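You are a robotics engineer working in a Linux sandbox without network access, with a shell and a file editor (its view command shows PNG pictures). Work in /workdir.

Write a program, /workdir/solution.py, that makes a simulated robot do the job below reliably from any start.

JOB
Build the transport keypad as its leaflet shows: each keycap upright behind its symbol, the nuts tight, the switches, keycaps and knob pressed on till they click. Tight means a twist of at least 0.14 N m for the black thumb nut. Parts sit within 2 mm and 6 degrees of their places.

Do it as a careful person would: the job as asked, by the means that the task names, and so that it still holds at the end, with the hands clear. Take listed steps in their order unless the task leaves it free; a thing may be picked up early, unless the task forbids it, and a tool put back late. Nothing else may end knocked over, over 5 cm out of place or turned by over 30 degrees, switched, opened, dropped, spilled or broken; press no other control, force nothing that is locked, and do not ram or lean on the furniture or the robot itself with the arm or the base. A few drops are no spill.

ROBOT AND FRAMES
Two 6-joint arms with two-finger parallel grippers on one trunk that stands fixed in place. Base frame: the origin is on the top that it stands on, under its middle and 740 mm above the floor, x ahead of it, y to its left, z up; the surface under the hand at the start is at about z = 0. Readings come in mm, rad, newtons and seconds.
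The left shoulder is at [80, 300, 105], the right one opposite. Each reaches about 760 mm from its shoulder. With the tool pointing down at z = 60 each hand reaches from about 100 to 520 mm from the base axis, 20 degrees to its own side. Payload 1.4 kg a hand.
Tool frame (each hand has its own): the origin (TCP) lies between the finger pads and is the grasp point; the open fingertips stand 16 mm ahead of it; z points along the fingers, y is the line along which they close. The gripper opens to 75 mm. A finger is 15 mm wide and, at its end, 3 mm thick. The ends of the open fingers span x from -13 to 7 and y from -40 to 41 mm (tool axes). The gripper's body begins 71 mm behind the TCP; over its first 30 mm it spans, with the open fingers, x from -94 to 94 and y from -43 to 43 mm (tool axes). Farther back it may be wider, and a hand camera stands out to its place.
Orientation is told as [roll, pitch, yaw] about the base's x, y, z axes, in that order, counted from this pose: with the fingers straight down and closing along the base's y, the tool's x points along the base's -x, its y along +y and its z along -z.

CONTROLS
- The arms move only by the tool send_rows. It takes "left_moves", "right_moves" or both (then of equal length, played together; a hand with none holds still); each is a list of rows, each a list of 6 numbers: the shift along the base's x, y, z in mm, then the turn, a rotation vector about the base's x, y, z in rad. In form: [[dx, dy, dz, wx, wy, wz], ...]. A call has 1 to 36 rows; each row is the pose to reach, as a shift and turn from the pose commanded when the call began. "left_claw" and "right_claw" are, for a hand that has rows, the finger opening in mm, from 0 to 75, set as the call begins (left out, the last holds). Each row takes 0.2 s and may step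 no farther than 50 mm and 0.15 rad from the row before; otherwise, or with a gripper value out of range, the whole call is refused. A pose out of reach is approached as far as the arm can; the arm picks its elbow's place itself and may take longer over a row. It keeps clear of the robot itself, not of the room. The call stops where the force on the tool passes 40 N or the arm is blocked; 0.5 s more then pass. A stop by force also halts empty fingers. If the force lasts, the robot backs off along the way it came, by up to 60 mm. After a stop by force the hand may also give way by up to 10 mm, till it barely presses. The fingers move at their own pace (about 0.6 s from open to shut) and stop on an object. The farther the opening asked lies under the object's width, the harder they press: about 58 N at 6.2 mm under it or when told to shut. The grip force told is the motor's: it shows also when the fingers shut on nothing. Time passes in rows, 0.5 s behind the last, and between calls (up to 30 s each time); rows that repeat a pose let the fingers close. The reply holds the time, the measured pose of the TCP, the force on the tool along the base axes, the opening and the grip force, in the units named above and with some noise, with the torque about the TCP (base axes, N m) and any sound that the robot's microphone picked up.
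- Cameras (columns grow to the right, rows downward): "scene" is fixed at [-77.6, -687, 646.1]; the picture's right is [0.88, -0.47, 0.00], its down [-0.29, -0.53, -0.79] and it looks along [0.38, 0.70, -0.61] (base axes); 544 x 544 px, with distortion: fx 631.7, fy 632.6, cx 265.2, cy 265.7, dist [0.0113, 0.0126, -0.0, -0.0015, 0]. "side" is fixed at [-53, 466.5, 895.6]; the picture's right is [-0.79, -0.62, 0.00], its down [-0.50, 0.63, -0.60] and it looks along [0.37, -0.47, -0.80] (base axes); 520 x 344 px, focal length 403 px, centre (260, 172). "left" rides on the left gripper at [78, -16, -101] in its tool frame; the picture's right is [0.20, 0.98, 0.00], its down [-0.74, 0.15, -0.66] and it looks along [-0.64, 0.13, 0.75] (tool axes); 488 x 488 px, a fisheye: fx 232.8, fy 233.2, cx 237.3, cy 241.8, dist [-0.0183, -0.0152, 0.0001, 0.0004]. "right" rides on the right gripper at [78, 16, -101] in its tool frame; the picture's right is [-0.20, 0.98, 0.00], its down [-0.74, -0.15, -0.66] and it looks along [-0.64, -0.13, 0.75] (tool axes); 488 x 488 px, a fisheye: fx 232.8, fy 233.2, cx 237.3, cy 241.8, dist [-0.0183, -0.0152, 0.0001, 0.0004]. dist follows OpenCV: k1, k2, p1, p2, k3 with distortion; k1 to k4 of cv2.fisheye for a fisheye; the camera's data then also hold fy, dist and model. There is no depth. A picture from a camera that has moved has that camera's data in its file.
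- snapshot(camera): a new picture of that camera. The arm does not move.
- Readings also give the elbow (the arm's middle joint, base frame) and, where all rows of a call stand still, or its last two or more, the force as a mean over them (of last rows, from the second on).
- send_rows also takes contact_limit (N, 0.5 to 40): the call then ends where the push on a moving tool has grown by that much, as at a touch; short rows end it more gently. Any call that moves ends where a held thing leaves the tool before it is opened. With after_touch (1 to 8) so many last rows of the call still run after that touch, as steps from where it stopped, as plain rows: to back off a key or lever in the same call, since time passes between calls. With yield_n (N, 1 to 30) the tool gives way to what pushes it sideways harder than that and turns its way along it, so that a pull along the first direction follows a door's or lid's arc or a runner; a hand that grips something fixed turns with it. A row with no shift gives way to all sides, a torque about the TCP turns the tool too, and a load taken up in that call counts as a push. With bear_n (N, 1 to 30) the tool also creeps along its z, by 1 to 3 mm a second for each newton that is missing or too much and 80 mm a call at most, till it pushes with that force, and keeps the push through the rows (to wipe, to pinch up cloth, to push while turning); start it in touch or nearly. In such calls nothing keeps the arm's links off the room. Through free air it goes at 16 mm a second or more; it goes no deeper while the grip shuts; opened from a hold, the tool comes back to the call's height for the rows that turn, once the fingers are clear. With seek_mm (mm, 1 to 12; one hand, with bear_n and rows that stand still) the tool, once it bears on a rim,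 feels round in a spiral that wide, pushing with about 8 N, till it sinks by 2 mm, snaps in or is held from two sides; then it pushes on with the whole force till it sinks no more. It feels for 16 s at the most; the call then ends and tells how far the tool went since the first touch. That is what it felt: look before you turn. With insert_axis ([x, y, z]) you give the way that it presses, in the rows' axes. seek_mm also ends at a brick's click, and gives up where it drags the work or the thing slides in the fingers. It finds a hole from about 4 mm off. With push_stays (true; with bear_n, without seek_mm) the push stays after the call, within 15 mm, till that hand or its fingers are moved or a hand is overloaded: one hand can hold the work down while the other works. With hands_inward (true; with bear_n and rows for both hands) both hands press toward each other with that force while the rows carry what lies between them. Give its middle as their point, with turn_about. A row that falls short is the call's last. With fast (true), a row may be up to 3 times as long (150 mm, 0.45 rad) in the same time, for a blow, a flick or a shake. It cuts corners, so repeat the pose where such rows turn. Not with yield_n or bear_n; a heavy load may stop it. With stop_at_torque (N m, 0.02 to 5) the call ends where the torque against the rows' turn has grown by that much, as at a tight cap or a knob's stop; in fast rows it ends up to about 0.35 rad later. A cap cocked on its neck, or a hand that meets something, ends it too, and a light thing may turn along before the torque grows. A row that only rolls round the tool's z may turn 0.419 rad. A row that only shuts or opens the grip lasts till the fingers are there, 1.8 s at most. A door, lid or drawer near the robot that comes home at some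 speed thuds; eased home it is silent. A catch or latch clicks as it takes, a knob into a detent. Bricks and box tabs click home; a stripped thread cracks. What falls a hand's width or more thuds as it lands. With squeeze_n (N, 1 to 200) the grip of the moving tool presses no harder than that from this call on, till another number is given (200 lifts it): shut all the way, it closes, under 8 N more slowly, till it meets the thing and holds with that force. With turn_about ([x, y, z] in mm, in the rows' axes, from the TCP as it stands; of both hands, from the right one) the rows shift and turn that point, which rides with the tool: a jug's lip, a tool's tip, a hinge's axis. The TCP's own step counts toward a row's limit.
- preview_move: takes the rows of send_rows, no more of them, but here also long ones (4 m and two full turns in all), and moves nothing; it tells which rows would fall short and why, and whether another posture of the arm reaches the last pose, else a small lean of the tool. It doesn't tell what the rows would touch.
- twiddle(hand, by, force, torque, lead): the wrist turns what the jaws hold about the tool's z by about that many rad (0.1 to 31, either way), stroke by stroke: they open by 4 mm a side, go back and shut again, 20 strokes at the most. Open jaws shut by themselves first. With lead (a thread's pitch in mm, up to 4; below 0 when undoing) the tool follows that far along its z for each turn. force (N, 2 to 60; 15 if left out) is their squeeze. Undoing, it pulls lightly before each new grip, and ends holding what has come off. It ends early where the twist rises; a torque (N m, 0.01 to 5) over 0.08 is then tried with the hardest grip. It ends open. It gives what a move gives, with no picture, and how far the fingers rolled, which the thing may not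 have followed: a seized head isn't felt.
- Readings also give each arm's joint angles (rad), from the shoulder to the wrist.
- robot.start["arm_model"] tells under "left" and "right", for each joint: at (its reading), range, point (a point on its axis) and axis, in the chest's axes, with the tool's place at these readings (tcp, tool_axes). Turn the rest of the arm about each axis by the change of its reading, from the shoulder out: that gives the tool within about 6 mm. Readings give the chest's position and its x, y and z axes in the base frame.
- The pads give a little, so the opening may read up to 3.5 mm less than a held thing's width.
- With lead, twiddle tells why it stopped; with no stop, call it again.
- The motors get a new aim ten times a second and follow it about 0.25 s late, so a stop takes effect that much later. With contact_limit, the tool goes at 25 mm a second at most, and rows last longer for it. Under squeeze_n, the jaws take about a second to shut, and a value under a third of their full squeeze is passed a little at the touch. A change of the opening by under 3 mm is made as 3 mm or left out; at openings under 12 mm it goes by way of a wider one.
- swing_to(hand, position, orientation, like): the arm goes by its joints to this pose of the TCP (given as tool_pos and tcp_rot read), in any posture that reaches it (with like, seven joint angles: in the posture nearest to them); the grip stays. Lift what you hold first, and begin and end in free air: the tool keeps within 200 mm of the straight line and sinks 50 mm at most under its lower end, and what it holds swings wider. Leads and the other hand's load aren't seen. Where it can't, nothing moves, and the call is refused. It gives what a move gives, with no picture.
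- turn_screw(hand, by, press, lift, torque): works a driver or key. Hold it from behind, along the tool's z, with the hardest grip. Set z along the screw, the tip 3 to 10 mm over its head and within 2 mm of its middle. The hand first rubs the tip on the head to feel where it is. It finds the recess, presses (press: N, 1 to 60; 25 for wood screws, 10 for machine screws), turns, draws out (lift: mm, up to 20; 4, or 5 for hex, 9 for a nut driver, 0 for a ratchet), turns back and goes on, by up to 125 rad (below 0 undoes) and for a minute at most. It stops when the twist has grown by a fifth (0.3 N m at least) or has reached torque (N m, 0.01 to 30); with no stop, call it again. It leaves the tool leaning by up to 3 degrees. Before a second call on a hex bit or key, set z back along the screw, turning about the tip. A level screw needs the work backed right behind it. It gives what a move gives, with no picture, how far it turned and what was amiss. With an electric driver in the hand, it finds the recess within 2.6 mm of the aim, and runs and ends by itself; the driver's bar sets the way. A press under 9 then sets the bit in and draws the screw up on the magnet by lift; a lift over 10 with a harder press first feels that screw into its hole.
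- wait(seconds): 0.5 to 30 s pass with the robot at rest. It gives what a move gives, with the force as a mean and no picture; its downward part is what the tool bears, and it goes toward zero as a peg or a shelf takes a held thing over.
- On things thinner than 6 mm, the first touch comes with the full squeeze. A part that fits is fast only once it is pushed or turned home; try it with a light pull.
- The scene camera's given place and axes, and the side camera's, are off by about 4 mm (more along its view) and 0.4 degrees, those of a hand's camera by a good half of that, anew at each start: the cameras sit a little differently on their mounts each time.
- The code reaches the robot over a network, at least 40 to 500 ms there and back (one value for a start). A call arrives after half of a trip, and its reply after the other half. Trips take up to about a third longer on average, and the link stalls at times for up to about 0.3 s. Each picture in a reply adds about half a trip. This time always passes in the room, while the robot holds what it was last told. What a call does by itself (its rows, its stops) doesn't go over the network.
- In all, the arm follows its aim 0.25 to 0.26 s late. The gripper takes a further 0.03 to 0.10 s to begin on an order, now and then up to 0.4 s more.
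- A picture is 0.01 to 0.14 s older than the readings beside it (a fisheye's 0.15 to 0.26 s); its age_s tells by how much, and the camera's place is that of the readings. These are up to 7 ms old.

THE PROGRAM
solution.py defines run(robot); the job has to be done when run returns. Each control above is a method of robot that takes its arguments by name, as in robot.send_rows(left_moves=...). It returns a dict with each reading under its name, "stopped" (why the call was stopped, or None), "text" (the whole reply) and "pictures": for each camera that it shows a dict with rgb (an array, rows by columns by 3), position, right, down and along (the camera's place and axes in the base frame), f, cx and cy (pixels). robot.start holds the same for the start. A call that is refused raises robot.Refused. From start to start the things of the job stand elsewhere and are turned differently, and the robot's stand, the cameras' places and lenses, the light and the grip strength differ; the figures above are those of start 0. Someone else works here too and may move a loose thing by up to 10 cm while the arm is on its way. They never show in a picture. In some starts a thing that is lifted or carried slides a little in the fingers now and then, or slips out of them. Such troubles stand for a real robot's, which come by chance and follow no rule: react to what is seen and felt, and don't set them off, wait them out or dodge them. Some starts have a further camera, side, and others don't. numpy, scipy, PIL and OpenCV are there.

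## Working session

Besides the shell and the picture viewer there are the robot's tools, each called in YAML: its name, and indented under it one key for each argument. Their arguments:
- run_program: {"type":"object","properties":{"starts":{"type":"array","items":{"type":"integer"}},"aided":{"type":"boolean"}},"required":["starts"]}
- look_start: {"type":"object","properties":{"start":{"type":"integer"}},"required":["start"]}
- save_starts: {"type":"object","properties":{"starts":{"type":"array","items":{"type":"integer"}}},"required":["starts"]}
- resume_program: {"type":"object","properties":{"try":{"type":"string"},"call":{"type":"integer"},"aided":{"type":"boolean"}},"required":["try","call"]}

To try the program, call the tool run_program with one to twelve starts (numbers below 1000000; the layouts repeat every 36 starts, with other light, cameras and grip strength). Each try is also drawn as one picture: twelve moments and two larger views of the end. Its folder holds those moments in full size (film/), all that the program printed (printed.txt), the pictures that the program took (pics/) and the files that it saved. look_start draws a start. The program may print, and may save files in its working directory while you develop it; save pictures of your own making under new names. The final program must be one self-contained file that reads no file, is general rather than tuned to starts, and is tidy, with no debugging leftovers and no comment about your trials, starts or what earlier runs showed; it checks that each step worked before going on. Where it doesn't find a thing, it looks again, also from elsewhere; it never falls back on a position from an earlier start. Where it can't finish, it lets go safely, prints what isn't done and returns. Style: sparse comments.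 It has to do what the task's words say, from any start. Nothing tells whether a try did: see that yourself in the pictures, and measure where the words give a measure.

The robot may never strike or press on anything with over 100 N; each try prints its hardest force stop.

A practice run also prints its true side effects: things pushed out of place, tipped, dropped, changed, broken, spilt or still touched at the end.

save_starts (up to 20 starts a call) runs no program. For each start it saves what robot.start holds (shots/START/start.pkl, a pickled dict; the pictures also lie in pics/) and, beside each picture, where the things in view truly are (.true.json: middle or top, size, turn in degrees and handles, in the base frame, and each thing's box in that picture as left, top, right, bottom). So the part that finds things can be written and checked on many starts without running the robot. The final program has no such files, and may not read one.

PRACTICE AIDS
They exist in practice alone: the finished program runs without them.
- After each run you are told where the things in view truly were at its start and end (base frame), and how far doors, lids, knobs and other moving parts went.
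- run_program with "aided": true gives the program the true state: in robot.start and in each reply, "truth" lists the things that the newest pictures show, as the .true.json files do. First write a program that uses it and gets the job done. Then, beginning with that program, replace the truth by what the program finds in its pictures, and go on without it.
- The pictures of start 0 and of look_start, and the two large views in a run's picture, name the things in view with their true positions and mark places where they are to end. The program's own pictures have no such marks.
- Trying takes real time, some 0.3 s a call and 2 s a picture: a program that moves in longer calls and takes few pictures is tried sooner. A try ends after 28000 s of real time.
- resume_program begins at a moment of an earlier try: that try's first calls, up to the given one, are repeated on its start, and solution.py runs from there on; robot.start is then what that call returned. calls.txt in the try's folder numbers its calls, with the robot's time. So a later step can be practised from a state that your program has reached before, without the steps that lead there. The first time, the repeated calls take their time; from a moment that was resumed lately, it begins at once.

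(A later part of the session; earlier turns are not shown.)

```bash
cd /workdir && grep -h "robot's body" runs/034_start516/out.txt | cut -c1-900; echo; grep -H "robot's body" runs/0{21,25,28,31,34}_start*/out.txt | sed 's/runs.//; s/.out.txt//; s/out of reach, approached as far as the arm can//' | cut -c1-330 | head -30; grep -h "stopped in" runs/034_start516/out.txt | cut -c1-700
```

```text
[940 t1670] r 4  [144.6  66.   50.6] y-172.6 t0.7 F [-0.2  1.3 15.1] Tz -0.03 w 16.90 25.60 right hand out of reach, approached as far as the arm can: row 2 (row 2: the arm would meet the robot's body; short by 3.0 mm and 0.017 rad) heard: snap

028_start415:[663 t1055] r 29 {'claw': 44.7} [133.8 171.3  60.5] y82.2 t38.9 F [-0.5 -0.9  0.2] Tz -0.02 w 44.60 0.00 right hand : row 24 (row 24: the arm would meet the robot's body; short by 5.0 mm and 0.017 rad)
028_start415:[665 t1057] r 5 {'claw': 44.7} [115.5 185.7  69.2] y84.8 t41.0 F [0.6 0.3 0.2] Tz -0.01 w 44.60 0.00 right hand : row 2 (row 2: the arm would meet the robot's body; short by 20.0 mm and 0.035 rad)
028_start415:[667 t1059] r 5 {'claw': 44.7} [102.8 191.1  69.9] y86.2 t41.3 F [1.  2.2 1.9] Tz 0.07 w 44.60 0.00 right hand : row 2 (row 2: the arm would meet the robot's body; short by 17.0 mm and 0.017 rad)
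028_start415:[669 t1061] r 5 {'claw': 44.7} [ 95.3 193.9  69.6] y87.3 t42.0 F [0.9 1.8 1.7] Tz 0.00 w 44.60 0.20 right hand : row 2 (row 2: the arm would meet the robot's body; short by 14.0 mm and 0.017 rad)
028_start415:[671 t1063] r 5 {'claw': 44.7} [ 90.3 195.2  69.8] y87.9 t41.8 F [-0.1 -0.1  0.6] Tz 0.00 w 44.60 0.10 right hand : row 2 (row 2: the arm would meet the robot's body; short by 13.0 mm and 0.0 rad)
028_start415:[673 t1065] r 5 {'claw': 44.7} [ 88.  195.9  69.9] y88.1 t41.8 F [ 0.6 -0.7  0.4] Tz 0.00 w 44.60 0.10 right hand : row 2 (row 2: the arm would meet the robot's body; short by 13.0 mm and 0.0 rad)
028_start415:[675 t1067] r 5 {'claw': 44.7} [ 87.2 196.1  70. ] y88.1 t41.9 F [-1.3  0.9  0.1] Tz 0.03 w 44.60 0.10 right hand : row 2 (row 2: the arm would meet the robot's body; short by 13.0 mm and 0.0 rad)
028_start415:[677 t1069] r 5 {'claw': 44.7} [ 86.4 196.7  70.6] y88.6 t42.1 F [-0.2  0.7  1. ] Tz -0.04 w 44.60 0.00 right hand : row 2 (row 2: the arm would meet the robot's body; short by 13.0 mm and 0.0 rad)
028_start416:[880 t1552] r 15 {'claw': 38.8} [ 112.  -164.4   52.2] y65.7 t0.5 F [2.6 1.7 0.3] Tz 0.00 w 38.60 0.10 right hand : row 12 (row 12: the arm would meet the robot's body; short by 7.0 mm and 0.087 rad)
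028_start416:[882 t1557] r 5 {'claw': 38.8} [ 106.6 -164.3   59.6] y69.6 t0.5 F [0.9 2.3 1. ] Tz -0.01 w 38.60 0.00 right hand : row 2 (row 2: the arm would meet the robot's body; short by 8.0 mm and 0.052 rad)
028_start416:[884 t1561] r 3 {'claw': 38.8} [ 104.3 -164.6   63. ] y71.7 t0.3 F [ 0.1 -0.3 -0.8] Tz -0.02 w 38.60 0.00 right hand : row 1 (row 1: the arm would meet the robot's body; short by 18.0 mm and 0.052 rad)
031_start479:[889 t1458] r 10 {'claw': 35.6} [ 183.6 -340.5   50. ] y43.0 t0.4 F [2.4 0.7 1.5] Tz -0.08 w 35.60 0.10 right hand : row 7 (row 7: the arm would meet the robot's body; short by 7.0 mm and 0.035 rad)
034_start516:[940 t1670] r 4  [144.6  66.   50.6] y-172.6 t0.7 F [-0.2  1.3 15.1] Tz -0.03 w 16.90 25.60 right hand : row 2 (row 2: the arm would meet the robot's body; short by 3.0 mm and 0.017 rad) heard: snap
[943 t1674] r 4 {'claw': 30.9} [144.   65.3  45. ] y-172.6 t1.8 F [-1.  -1.3 15.6] Tz -0.01 w 30.90 0.10 stopped in row 1 (right hand): the force on the tool passed its limit at 40 N (the readings are from after the stop); the commanded pose is now the measured one
```

```bash
cd /workdir && ls && wc -l src/*.py && cat src/f_arm.py
```

```text
__pycache__
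ba.py
build.py
cam0.py
dev.py
dev_drop.py
dev_drop2.py
dev_drop3.py
dev_full.py
dev_pinch.py
dev_salv.py
dev_slip.py
dev_web.py
e1.py
e2.py
e3.py
ends.py
endv.py
ev.py
fake.py
final.py
ins.py
k0.py
keypad.py
keypad_032.py
kin.py
lay0.py
ld.py
lib.py
mont.py
o1.txt
o2.txt
pics
pv.py
rig.py
rp.py
runs
sel.sh
shots
show.py
solution.py
src
src_025
src_027
src_028b
src_031
src_031b
src_032
src_033
st.sh
start0
sub.py
t1.py
t10.py
t11.py
t12.py
t13.py
t14.py
t15.py
t16.pkl
t16.py
t17.py
t18.py
t19.py
t2.py
t20.py
t21.py
t22.py
t23.py
t24.py
t25.py
t26.py
t27.py
t28.py
t29.py
t3.pkl
t3.py
t30.py
t31.py
t32.py
t33.py
t34.py
t35.py
t36.py
t37.py
t38.py
t39.py
t4.py
t40.py
t41.py
t42.py
t43.py
t44.pkl
t44.py
t45.pkl
t45.py
t46.pkl
t46.py
t47.py
t48.py
t49.py
t5.py
t50.py
t51.py
t52.py
t53.py
t54.py
t55.py
t56.py
t57.py
t58.pkl
t58.py
t59.py
t6.py
t60.py
t61.py
t62.py
t63.pkl
t63.py
t64.py
t65.py
t66.py
t67.py
t7.py
t70.py
t71.py
t8.py
t9.py
test_a.py
test_b.py
test_c.py
tq.py
v
viz.py
zk.py
  104 src/a_geo.py
    4 src/a_zdev.py
   42 src/b_kin.py
  241 src/c_cam.py
  102 src/d_parts.py
  177 src/e_map.py
  168 src/f_arm.py
  349 src/g_see.py
  372 src/h_plan.py
  462 src/i_job.py
 2021 total

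# ---------------------------------------------------------------- moving an arm

def stance(hand, T):
    """A tool pose as swing, reach and height of the wrist, and the wrist's three angles."""
    C, q = apply(T, WRIST) - FEET[hand], inverse(hand, T)
    return np.array([q[0], np.hypot(C[0], C[1]), C[2], q[1] + q[2] + q[3] - np.pi, q[4], q[5]])


def from_stance(hand, s):
    R = rz(s[0]) @ ry(s[3]) @ rx(s[4]) @ rz(s[5]) @ DOWN
    return se3(R, FEET[hand] + rz(s[0]) @ (s[1], 0, s[2]) - R @ WRIST)


def drawn_in(hand, s):
    """The pose of a stance, drawn toward the arm's foot or else pitched outward as far as its reach requires."""
    s = s.copy()
    for _ in range(200):
        T = from_stance(hand, s)
        q = inverse(hand, T)
        if q[3] < HIGH[3] and q[2] > LOW[2]:
            break
        if s[1] > 200 and (s[3] < 0.45 or q[2] <= LOW[2]):
            s[1] -= 2
        else:
            s[3] -= 0.01
    return T


def sweep(hand, start, end, step=32.):
    """Poses that lead round the arm's foot from start to end."""
    a, b = stance(hand, start), stance(hand, end)
    fine = [drawn_in(hand, a + (b - a) * t) for t in np.linspace(0, 1, 9)]
    moves = np.array([untwist(inv(A) @ B) for A, B in zip(fine, fine[1:])])
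    n = int(8 * max(norm(moves[:, :3]).max() / step, norm(moves[:, 3:]).max() / 0.13) + 0.999)
    marks = np.r_[(np.arange(n) + 0.5) / n, 1] if n > 1 else [1]
    return [drawn_in(hand, a + (b - a) * t) for t in marks]


def through(hand, marks, step):
    legs = [sweep(hand, A, B, step) for A, B in zip(marks, marks[1:]) if abs(A - B).max() > 0.01]
    return sum(legs, []) or marks[-1:]


def spaced(start, path, pace):
    """The path with poses put in where a step is too long for one row."""
    poses = []
    for A, B in zip([start, *path], path):
        step = untwist(inv(A) @ B)
        n = int(max(norm(step[:3]) / 48, norm(step[3:]) / 0.145) / pace) + 1
        poses += [A @ twist(step * k / n) for k in range(1, n)] + [B]
    return poses


class Setback(Exception):
    """A step went wrong and may be tried again."""


class Stuck(Exception):
    """The job can't go on."""


class Arm(Hand):
    def __init__(self, robot, belief, name):
        super().__init__(belief, name, robot.start)
        self.robot, self.aim, self.sunk, self.reply = robot, self.read, 0., robot.start
        self.held, self.grasp, self.clicked, self.cast, self.failures = None, 0., False, np.zeros(3), []

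    def take(self, reply):
        self.reply, self.width = reply, reply[self.name + '_width']
        self.clicked |= 'snap' in (reply.get('heard') or '')
        self.follow(self.reading(reply))
        return reply

    def send(self, path, claw=None, **options):
        """Run poses given as readings. The robot counts from its own aim, which is tracked here."""
        if claw is not None:
            options[self.name + '_claw'] = float(claw)
        path = spaced(self.aim, path, 3 if options.get('fast') else 1)
        for k in range(0, len(path), 36):
            part = path[k:k + 36]
            rows = [np.r_[T[:3, 3] - self.aim[:3, 3], rotvec(T[:3, :3] @ self.aim[:3, :3].T)].tolist() for T in part]
            reply = self.take(self.robot.send_rows(**{self.name + '_moves': rows}, **options))
            stopped = reply['stopped'] or "robot's body" in reply['text']
            self.aim, self.sunk = (self.read, 0.) if stopped else (part[-1], self.sunk)
            behind = norm(untwist(inv(self.aim) @ self.read) * np.repeat([1, 150], 3))
            short = 'out of reach' in reply['text'] and behind > 15
            if self.held and self.width < self.grasp - 5:
                lost, self.held = self.held, None
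                lost.lose()
                raise Setback(f'the {lost.kind} slipped out')
            if stopped or short:
                return False
        return True

    def hold(self, part, T):
        """The jaws centre and square a part; it can slide and swing only in their plane."""
        self.held, self.grasp, part.trail = part, self.width, []
        A = carry(at(z=2 - TIP) @ T)
        spread = (1, .5, 1, .04, .04, .02) if part.large else (.4, .15, .35, .005, .01, .005)
        part.put(T, A @ covariance(spread) @ A.T, self, A @ covariance((.8, .03, 1.2, .01 * part.large, .05, 0)) @ A.T)

    def press(self, *goals, step=32., hold=1, **options):
        """Go through true poses; the last may lie beyond what the tool touches."""
        path = through(self.name, [self.aim, *map(self.as_read, goals)], step)
        return self.send(path + path[-1:] * hold, **options)

    def move(self, *goals, **options):
        if self.press(*goals, **options):
            self.trim()

    def trim(self):
        """In free air, learn how far the arm rests off its aim."""
        self.aim, self.sunk = self.aim @ twist(0.5 * untwist(inv(self.aim) @ self.read)), 0.

    def steer(self, goal, gain=(0.9, 0.9, 0.9), **options):
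        """A step to goal that makes up for where the arm rests. No gain in height keeps up a push."""
        lag, shift = rotvec(self.read[:3, :3] @ self.aim[:3, :3].T), (self.read - self.aim)[:3, 3] * gain
        self.aim, self.sunk = se3(turn(0.7 * lag) @ self.aim[:3, :3], self.aim[:3, 3] + shift), self.sunk + shift[2]
        return self.press(goal, **{'hold': 0, **options})

    def miss(self, goal, span=0.):
        """How far the tool is off goal: across, at up to span from it, and in height."""
        d = (self.pose - goal)[:3, 3]
        return norm(d[:2]) + span * abs(rotvec(self.pose[:3, :3] @ goal[:3, :3].T)[2]), d[2]

    def settle(self, goal, across=0.5, height=1., span=0., **options):
        for _ in range(6):
            miss = self.miss(goal, span)
            if miss[0] < across and abs(miss[1]) < height or self.sunk > 14:
                break
            self.steer(goal, **options)

    def lower(self, goal, start, across=0.5, span=0.):
        """Feel down from start over goal till something bears the tool; gives its height over goal."""
        self.settle(up(goal, start), across, 1.5, span)
        z = self.miss(goal)[1]
        while self.miss(goal)[1] - z < 8 and z > -14 and not self.clicked:
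            z -= 2.5 if z > start - 9 else 5
            self.steer(up(goal, z), (0.9, 0.9, 0))
        return self.miss(goal)[1]

    def push(self, forces):
        """Push down harder and harder till a click is heard, then stop."""
        start = self.read
        for force in forces:
            if self.clicked or self.reply['stopped'] or norm((self.read - start)[:3, 3]) > 5:
                break
            goal = loaded(self.name, self.read, force)
            self.send(sweep(self.name, self.aim, goal, 10) + [goal])
        self.ease()
        return self.clicked

    def ease(self, rise=0.):
        """Stop pressing on whatever the tool touches, which steering may have taken for a lag."""
        self.aim, self.sunk = up(self.aim, -max(self.sunk, 0)), 0.
        self.send(sweep(self.name, self.aim, up(self.read, rise), 15))

    def stay(self, rows=2, **options):
        return self.send([self.aim] * rows, **options)

    @property
    def torque(self):
        return self.reply[self.name + '_ft_torque'][2]

    def picture(self):
        return Picture(self.robot.snapshot(camera=self.name)['pictures'][self.name])
```

```bash
cd /workdir && cat src/i_job.py
```

```text
# ---------------------------------------------------------------- the job

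TWIST = 0.14 + 0.05 + 0.06  # tight, the wrist's own friction and a margin, in N m


class Job(Bench):
    def __init__(self, robot):
        super().__init__(robot)
        self.working = None

    def park(self, arm):
        self.travel(arm, from_stance(arm.name, np.array([0, 260, 190, 0, 0, 0])))

    def travel(self, arm, goal, **options):
        if self.working not in (None, arm):
            self.park(self.working)
        self.working = arm
        path = self.route(arm, goal)
        if not arm.send(path + path[-1:] * 2, **options):
            arm.failures.append(goal)
            raise Setback('the way was blocked')
        arm.trim()

    def visit(self, point, roll=0., arms=None):
        """A near view of a point."""
        (cost, goal), arm = min(((self.vantage(arm, np.asarray(point, float), roll), arm) for arm in arms or self.arms),
                                key=lambda o: o[0][0] - 0.5 * (o[1] is self.working))
        if np.isinf(cost):
            raise Setback('no view of the place')
        self.travel(arm, goal, claw=75)
        return View(arm, self.things)

    def look(self, arm, *wanted):
        """Measure the wanted things along with the nearest large one."""
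        view = View(arm, self.things)
        others = [t for t in (*self.trays, self.base) if t.T is not None and t not in wanted]
        others.sort(key=lambda t: norm((t.pose - arm.pose)[:2, 3]))
        if not any(t.large and t is not arm.held for t in wanted):
            view.see(others[0])
        return view, [view.see(t) for t in wanted]

    def scan(self, view, parts):
        """Check what is known in a view, and look for those of parts that are missing."""
        for thing in self.things:
            if thing.known and thing.large and view.covers(thing) and not view.see(thing) and thing in self.trays:
                was, thing.T = thing.T, None
                view.find_large(thing, [TRAY_TOP], LYING, 0.7)
                if thing.T is None:
                    thing.put(was, np.array(LYING) / 3)
        for part in sorted(parts, key=lambda p: p.T is not None):
            if part.T is None and part.large:
                view.find_large(part, *part.haunts)
            elif part.T is not None and not part.parent and view.covers(part):
                view.confirm(part)
        if any(part.T is None and not part.large for part in parts):
            spots = view.spots()
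            places = [at(x, y, self.ground(x, y)) for x, y, _ in spots[self.leeway(spots[:, None]) > 20]]
            view.find_small(self.small, parts, places[:14])

    def survey(self):
        for arm, tray in zip(self.arms, self.trays):
            View(arm, self.things, Picture(arm.reply['pictures'][arm.name])).fit_fingers()
            side = np.sign(FEET[arm.name][1])
            for swing in (max(side * arm.q[0], 0.15), -0.3, -0.95):
                arm.move(from_stance(arm.name, np.array([side * swing, 260, 210, 0, 0, 0])), hold=2)
                view = View(arm, self.things)
                arm.cast = colour_cast(view.pic)
                if tray.T is None:
                    view.find_large(tray, [TRAY_TOP], LYING, 0.7)
                self.scan(view, [self.base] * (tray.T is not None))
            arm.move(from_stance(arm.name, np.array([0, 260, 190, 0, 0, 0])))
        if any(tray.T is None for tray in self.trays):
            raise Stuck('the trays are not to be seen')
        kits = [self.board, self.plate, *self.switches], [*self.nuts, *self.caps, self.knob]
        for arm, tray, kit in list(zip(self.arms, self.trays, kits))[::-1]:
            for x, y, roll in ((60, 55, 0), (60, -55, -0.6), (-70, -50, -0.9), (-70, 50, 0.9)):
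                self.scan(self.visit(apply(tray.T, (x, y, TRAY_TOP)), roll, [arm]), kit)
        for part in (self.board, self.base):
            for x, roll in ((-40, 0.5), (40, -0.5)):
                if part.T is not None:
                    self.scan(self.visit(apply(part.T, (x, 0, 10)), roll), [part, self.plate])

    def find(self, part):
        """Search round where a part went missing, then all over the work place. A small one may be salvaged instead."""
        stray, size = bool(part.trail) and not part.large, part.lies[0].size[0]
        if stray and len(part.trail) > 1 and self.salvage(part, part.trail.pop()):
            return
        points = [apply(t.T, (x, y, TRAY_TOP)) for t in self.trays for x in (-80, 70) for y in (-75, 75)]
        middle = np.mean(points, 0)
        points += [middle + (x, y, 0) for x in (-130, 0, 110) for y in (-70, 70)]
        near = part.trail[0] if part.trail else self.trays[part not in self.switches and not part.large].T[:3, 3]
        points.sort(key=lambda p: norm(p - near))
        points = [near + (x, y, 0) for x, y in ((0, 0), (80, 0), (-70, 0), (0, 100), (0, -100))] + points
        for k, point in enumerate(points):
            niches, marks = self.niches(point, size) if stray else (), []
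            for roll in (0, 1, -1) if stray else [0.6 * (k % 3 - 1)]:
                with contextlib.suppress(Setback):
                    view = self.visit((*point[:2], 12), roll)
                    self.scan(view, [self.base] * (self.base.T is None) + [p for p in self.parts if not p.done])
                    if part.T is not None:
                        return
                    marks += [view.strangeness(niches, size)] if len(niches) else []
            if len(marks) > 1 and self.rummage(part, niches, np.array(marks)):
                return
        raise Stuck(f'the {part.kind} is not to be found')

    def rummage(self, part, niches, marks):
        """Reach for a part at the niches that several views have marked most."""
        size, views = part.lies[0].size[0], np.isfinite(marks).sum(0)
        odds = np.nansum(np.sqrt(np.maximum(marks, 0)), 0) / np.maximum(views, 2.5) * (views > 1)
        for _ in range(3):
            left = odds * 0.75 ** sum(norm((niches - place)[:, :2]) < 0.8 * size for place in part.trail[1:])
            best = (left / (1 + (norm(niches - part.trail[0]) / 300) ** 2)).argmax()
            note('rummage', niches[best], odds[best] ** 2, left[best] ** 2)
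            if left[best] < 0.38:
                break
            weights = np.maximum(odds - 0.9 * odds[best], 0) * (norm(niches - niches[best]) < 0.6 * size)
            if self.salvage(part, weights @ niches / weights.sum()):
                return True
        return False

    def pick(self, arm, part, grip):
        width, opening, planned, grips = part.widths[grip[1]], part.openings[grip[1]], part.pose, part.grips
        self.travel(arm, up(planned @ part.grips[grip], RISE), claw=opening)
        view, _ = self.look(arm)
        if not view.confirm(part):
            raise Setback(f'the {part.kind} is not where it was')
        change = untwist(inv(planned) @ part.pose)
        if norm(change[:3]) > 8 or norm(change[3:]) > 0.15 or part.grips is not grips:
            raise Setback(f'the {part.kind} lies otherwise than thought')
        arm.move(up(part.pose @ part.grips[grip], 8), step=10, hold=2)
        self.look(arm, part)
        goal = part.pose @ part.grips[grip]
        if part.kind == 'nut' and part.trail and part.onward is None:
            self.feel_nut(arm, part, goal)
        if part is self.plate and part.grips[grip][2, 3] > TIP - PLATE:
            arm.lower(goal, 4, 1)
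            arm.ease(-1.5)
        else:
            arm.settle(goal, 1.2 if part.large else 0.8, 0.7 if part.large else 0.5)
            arm.stay(1)
            arm.settle(goal, 1.4, 0.9, hold=2)
        across, high = arm.miss(goal)
        if across > 3 or high > 2.5:
            arm.failures.append(goal)
            if part.trail:
                part.lose()
            raise Setback('something is in the way of the fingers')
        arm.stay(6, claw=0, squeeze_n=part.squeeze)
        note('grip', part.kind, arm.width - width, untwist(inv(goal) @ arm.pose))
        if not -3.5 < arm.width - width < 0.9:
            arm.stay(3, claw=opening)
            arm.failures.append(goal)
            part.lose()
            raise Setback(f'the {part.kind} is not held right')
        part.origin = part.pose
        arm.hold(part, inv(part.grips[grip] @ twist(untwist(inv(goal) @ arm.pose) * (1, 0, 1, 0, 1, 0))))
        if part.large:
            arm.move(up(goal, RISE), step=10)
            arm.settle(up(goal, RISE), 5, 2.5)

    def feel_nut(self, arm, nut, goal):
        """A nut looks much the same upside down, but then it is narrow at the top."""
        arm.settle(up(goal, 4), 1, 0.5, hold=1)
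        arm.stay(6, claw=0, squeeze_n=10)
        narrow = 10 < arm.width < nut.widths[0] - 4
        note('feel', arm.width)
        arm.stay(3, claw=nut.openings[0])
        if narrow:
            nut.rest(nut.lies[-1])
            raise Setback('the nut lies upside down')

    def release(self, arm, T, spread, parent=None, play=NUDGED):
        """Let go of the held part, now at T on parent, and back off to see it."""
        part = arm.held
        arm.ease()
        arm.held, arm.clicked = None, False
        part.put(T, spread, parent, play)
        arm.stay(4, claw=min(arm.width + SPARE, 75))
        arm.move(up(arm.pose, RISE), step=15, hold=2)

    def set_down(self, arm, place):
        part, arm.clicked = arm.held, False
        self.travel(arm, up(place, 20) @ inv(part.T))
        self.look(arm, part)
        if abs(arm.lower(place @ inv(part.T), 5, 2)) > 6 and place is not part.origin:
            raise Setback('the place is not free')
        self.release(arm, place, np.array(part.haunts[1] if part.large else LYING) / 3)
        if not self.look(arm, part)[1][0]:
            part.lose()
            raise Setback(f'the {part.kind} did not stay')

    def put_back(self):
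        for arm in self.arms:
            if arm.held:
                self.set_down(arm, arm.held.origin)

    def move_to(self, part, place):
        cost, arm, grip, spin = self.best_grip(part, self.placing, place) if place is not None else [np.inf] * 4
        if np.isinf(cost):
            part.lose()
            raise Setback(f'no way to move the {part.kind}')
        self.pick(arm, part, grip)
        self.set_down(arm, place @ spin)

    def tip_over(self, part):
        """Bring a fallen part one side nearer to upright: take it leaning one way and let go leaning the other."""
        place = self.turning_place(part)
        cost, arm, grip, spin = self.best_grip(part, self.tipping, place) if place is not None else [np.inf] * 4
        if np.isinf(cost):
            return self.move_to(part, place)
        self.pick(arm, part, grip)
        self.let_fall(arm, place @ part.onward @ spin)

    def let_fall(self, arm, place):
        """Lower the held part till it touches and let it come to rest as it will."""
        part, arm.clicked = arm.held, False
        self.travel(arm, up(place, 20) @ inv(part.T))
        self.look(arm)
        arm.lower(place @ inv(part.T), 5, 2)
        self.release(arm, place, LYING)
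        part.lose()

    def salvage(self, part, centre):
        """Take a small part that lies askew or hemmed in to a free place; the second time, topple it there."""
        part.trail.append(centre)
        cost, arm, goal, opening = self.snatch(part, centre)
        if np.isinf(cost):
            return False
        self.travel(arm, up(goal, RISE), claw=opening)
        self.look(arm)
        arm.move(up(goal, 8), step=10, hold=2)
        arm.settle(goal, 1.5, 1, hold=1)
        arm.ease()
        arm.stay(6, claw=0, squeeze_n=20)
        note('snatch', part.kind, arm.width, untwist(inv(goal) @ arm.pose))
        if not 5 < arm.width < opening - 5:
            arm.stay(3, claw=opening)
            arm.move(up(arm.pose, RISE), step=15)
            return False
        part.rest(part.lies[0])
        arm.hold(part, inv(goal) @ at(*centre - (0, 0, 9), yaw_of(goal) + np.pi))
        arm.grasp = 9
        arm.move(up(arm.pose, RISE), step=10)
        again = part.origin is not None and norm(part.origin[:2, 3] - centre[:2]) < 25
        part.origin = self.landing(arm, part, TO_CAMERA * again)
        self.let_fall(arm, part.origin)
        return True

    def set_base(self, base):
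        """Put the base where both hands reach it."""
        for part in (self.board, self.plate):
            if part.T is None:
                with contextlib.suppress(Stuck):
                    self.find(part)
        self.move_to(base, self.base_place())
        other, = (arm for arm in self.arms if arm is not self.working)
        with contextlib.suppress(Setback):
            self.visit(apply(base.T, (0, 0, BASE_TOP)), 0, [other]).see(base)

    def fetch(self, part):
        """Take a part in a grip that suits its seat, righted or regripped if need be; gives the hand and the turn."""
        for _ in range(14):
            if part.T is None:
                self.find(part)
            elif part.onward is not None:
                self.tip_over(part)
            elif np.isfinite(self.effort(part)):
                _, arm, grip, spin = self.best_grip(part, self.seating, self.base.pose)
                self.pick(arm, part, grip)
                return arm, spin
            elif part is self.board:
                self.set_base(self.base)
            else:
                self.move_to(part, None if part.large else self.stopover(part))
        raise Setback(f'no hand can bring the {part.kind}')

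    def check_base(self, arm, *wanted):
        """Measure the base and things on or over it."""
        self.base.loosen(SHOVED)
        _, seen = self.look(arm, *dict.fromkeys([self.base, *wanted]))
        if not seen[0]:
            self.base.lose()
            raise Setback('the base is not where it was')
        return seen[-1]

    def aim_up(self, arm, part, seat):
        """Bring the held part over its seat, measuring both; gives the tool's pose with the part seated."""
        over = lambda aside: part.home.pose @ at(0, aside, part.hover) @ seat @ inv(part.T)
        asides = [y for y in (32, -32) if part.large and np.isfinite(self.strain(arm, over(y)[None]))][:1]
        for aside in (*asides, 0, 0, 0):
            self.travel(arm, over(aside))
            part.loosen(part.play / 20)
            self.check_base(arm, part.home, part)
            if arm.miss(over(0))[0] < 4:
                break
        return part.home.pose @ seat @ inv(part.T)

    def insert(self, arm, part, seat):
        """Feel for the seat, each time where it is likeliest after the misses so far."""
        steps = np.linspace(-2.4, 2.4, 17)
        shifts = np.stack(np.meshgrid(steps, steps), -1).reshape(-1, 2)
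        odds, pushes, arm.clicked = (1 + ((shifts / (0.9, 0.6)) ** 2).sum(1)) ** -1.5, 0, False
        for attempt in range(9):
            if attempt % 3 == 0:
                goal = self.aim_up(arm, part, seat)
            axes = rz(yaw_of(goal))[:2, :2]
            target = at(*axes @ shifts[odds.argmax()]) @ goal
            height = arm.lower(target, part.entry + 2.5, 0.8 if part.large else 0.5, 115 * part.large)
            tried = (arm.pose - goal)[:2, 3] @ axes
            note('lowered', part.kind, height, tried, shifts[odds.argmax()], arm.clicked)
            entered = (arm.clicked or height < part.sunk) and not (part.kind == 'nut' and height < 1.5)
            if entered and (not part.forces or arm.push(part.forces)):
                note('in', part.kind, attempt, untwist(inv(goal) @ arm.pose))
                return arm.miss(goal)[1]
            odds *= 1 - 0.8 * np.exp(-(norm(shifts - tried) / 0.8) ** 4)
            arm.ease(6)
            pushes += height < part.sunk
            if pushes > 2:
                break
        raise Setback(f'the {part.kind} does not go on')

    def fit_on(self, part):
        arm, spin = self.fetch(part)
        seat = part.seat @ spin
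        height = self.insert(arm, part, seat)
        if part.kind == 'nut':
            self.release(arm, up(seat, min(height, 5)), (.2, .2, 1.5, .005, .005, .001), part.home, (0, 0, 1, 0, 0, 0))
        else:
            spread = (.4, .4, .2, .002, .002, .003) if part.large else (.2, .2, 1, .005, .005, .02)
            self.release(arm, seat, spread, part.home, np.array(spread) / 3)
        if part is self.plate:
            part.shape = plate_shape((55, 52, 35))
        seen = self.check_base(arm, part.home, part)
        note('seated', part.kind, seen, untwist(inv(seat) @ part.T))
        if not seen and not part.forces:
            part.lose()
            raise Setback(f'the {part.kind} is not on its seat')

    def screw(self, nut):
        """Run a nut down its stud stroke by stroke, till it lies on the plate and takes the twist."""
        arm = min(self.arms, key=lambda a: self.seating(a, nut, self.base.pose).min() - 0.3 * (a is self.working))
        tool = lambda yaw, z=0.: down(*apply(nut.pose, (0, 0, nut.grips[0, 0, 2, 3] + z)), yaw)
        yaws = np.arctan2(*(nut.pose[:3, 3] - FEET[arm.name])[1::-1]) + np.arange(-16, 17) * 0.135
        runs = ndimage.label(np.isfinite(self.strain(arm, tool(yaws), RISE)))[0]
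        if not runs.any():
            raise Stuck('the nut is out of reach')
        yaws = yaws[runs == np.bincount(runs)[1:].argmax() + 1][::-1]
        self.travel(arm, tool(yaws[0], RISE), claw=nut.openings[0])
        width, slipping = nut.widths[0], 0
        for _ in range(int(26 * np.pi / (np.ptp(yaws) + 0.1)) + 5):
            self.check_base(arm, nut)
            height = nut.T[2, 3] - PLATE_TOP
            arm.settle(tool(yaws[0]), 1, 1.2)
            arm.stay(3, claw=0, squeeze_n=200)
            held, reached, tight = abs(arm.width - width) < 2, 0, False
            if held:
                arm.steer(tool(yaws[0], -2))
                reached, tight = self.stroke(arm, tool(yaws, -2), 2 if height < 2.2 else len(yaws))
                note('stroke', tight, reached, len(yaws), 'h', height, arm.miss(tool(0))[1], 'T', arm.torque, untwist(self.base.pose))
                arm.ease()
            arm.stay(3, claw=nut.openings[0])
            self.base.loosen(NUDGED)
            nut.loosen((0, 0, .5, 0, 0, 0))
            if not held:
                raise Setback('the nut is not held right')
            slipping += (height < 1.8) * (yaws[0] - yaws[reached])
            if tight and height < 3 or slipping > 25:
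                arm.move(up(arm.pose, RISE), step=15, hold=2)
                self.check_base(arm, nut)
                note('tight', nut.T[2, 3] - PLATE_TOP)
                return
            arm.send([arm.as_read(tool(yaw)) for yaw in (*yaws[reached::-2], yaws[0], yaws[0])], fast=True)
        raise Stuck('the nut does not get tight')

    def stroke(self, arm, poses, rows):
        """Turn a nut through poses, so many rows at a time; gives how far it got and whether it is tight."""
        width, path = arm.width, [arm.as_read(T) for T in poses]
        for first in range(1, len(path), rows):
            done = arm.send(path[first:first + rows])
            torque, reached = arm.torque, min(first + rows, len(path)) - 1
            if torque > TWIST - 0.03 and arm.stay() and torque + arm.torque > 2 * TWIST:
                return reached, True
            if not done or arm.width < width - 2:
                return reached, False
        return len(path) - 1, False

    def persist(self, step, part):
        """Try a step again and again, finding anew what has gone."""
        for _ in range(10):
            try:
                self.put_back()
                if self.base.T is None:
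                    self.find(self.base)
                return step(part)
            except Setback as trouble:
                print(f'{trouble}; trying again')
                with contextlib.suppress(Setback):
                    self.working.ease(15)
        raise Stuck(f'the {part.kind} could not be fitted')

    def mount(self, part):
        if part.parent is not part.home:
            self.fit_on(part)
        if part.kind == 'nut':
            self.screw(part)
        part.done = True

    def effort(self, part):
        if part.T is None or part.onward is not None:
            return np.inf
        return self.best_grip(part, self.seating, self.base.pose)[0]

    def inspect(self):
        """The parts that can't be seen at their seats."""
        doubtful = [*self.nuts, *self.caps, self.knob]
        for x, roll in ((-70, 0.6), (70, -0.6), (-90, -0.6), (90, 0.6), (0, 0)):
            if doubtful:
                with contextlib.suppress(Setback):
                    view = self.visit(apply(self.base.T, (x, 0, STUD_TOP)), roll)
                    view.see(self.base)
                    doubtful = [p for p in doubtful
                                if not (view.covers(p) and view.see(p) and view.unlike(p, p.pose) < 0.5)]
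                    note('doubtful', [p.kind for p in doubtful])
        return doubtful

    def assemble(self):
        for group in ([self.board], [self.plate], self.nuts, self.switches, self.caps, [self.knob]):
            while any(not part.done for part in group):
                self.persist(self.mount, min((part for part in group if not part.done), key=self.effort))

    def build(self):
        self.survey()
        self.persist(self.set_base, self.base)
        self.assemble()
        for part in self.inspect():
            part.lose()
            part.done = False
        self.assemble()

    def leave(self):
        """Let go of what is held, low over where it came from, and take the hands away."""
        with contextlib.suppress(Setback):
            self.put_back()
        for arm in self.arms:
            with contextlib.suppress(Setback):
                if arm.held:
                    self.release(arm, arm.held.pose, LYING)
                if arm is self.working:
                    self.park(arm)


def run(robot):
    job = Job(robot)
    try:
        job.build()
    except (Stuck, Setback, robot.Refused) as trouble:
        print(f'Stopped: {trouble}. Not done:', ', '.join(part.kind for part in job.parts if not part.done))
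    else:
        print('The keypad is built.')
    job.leave()
```

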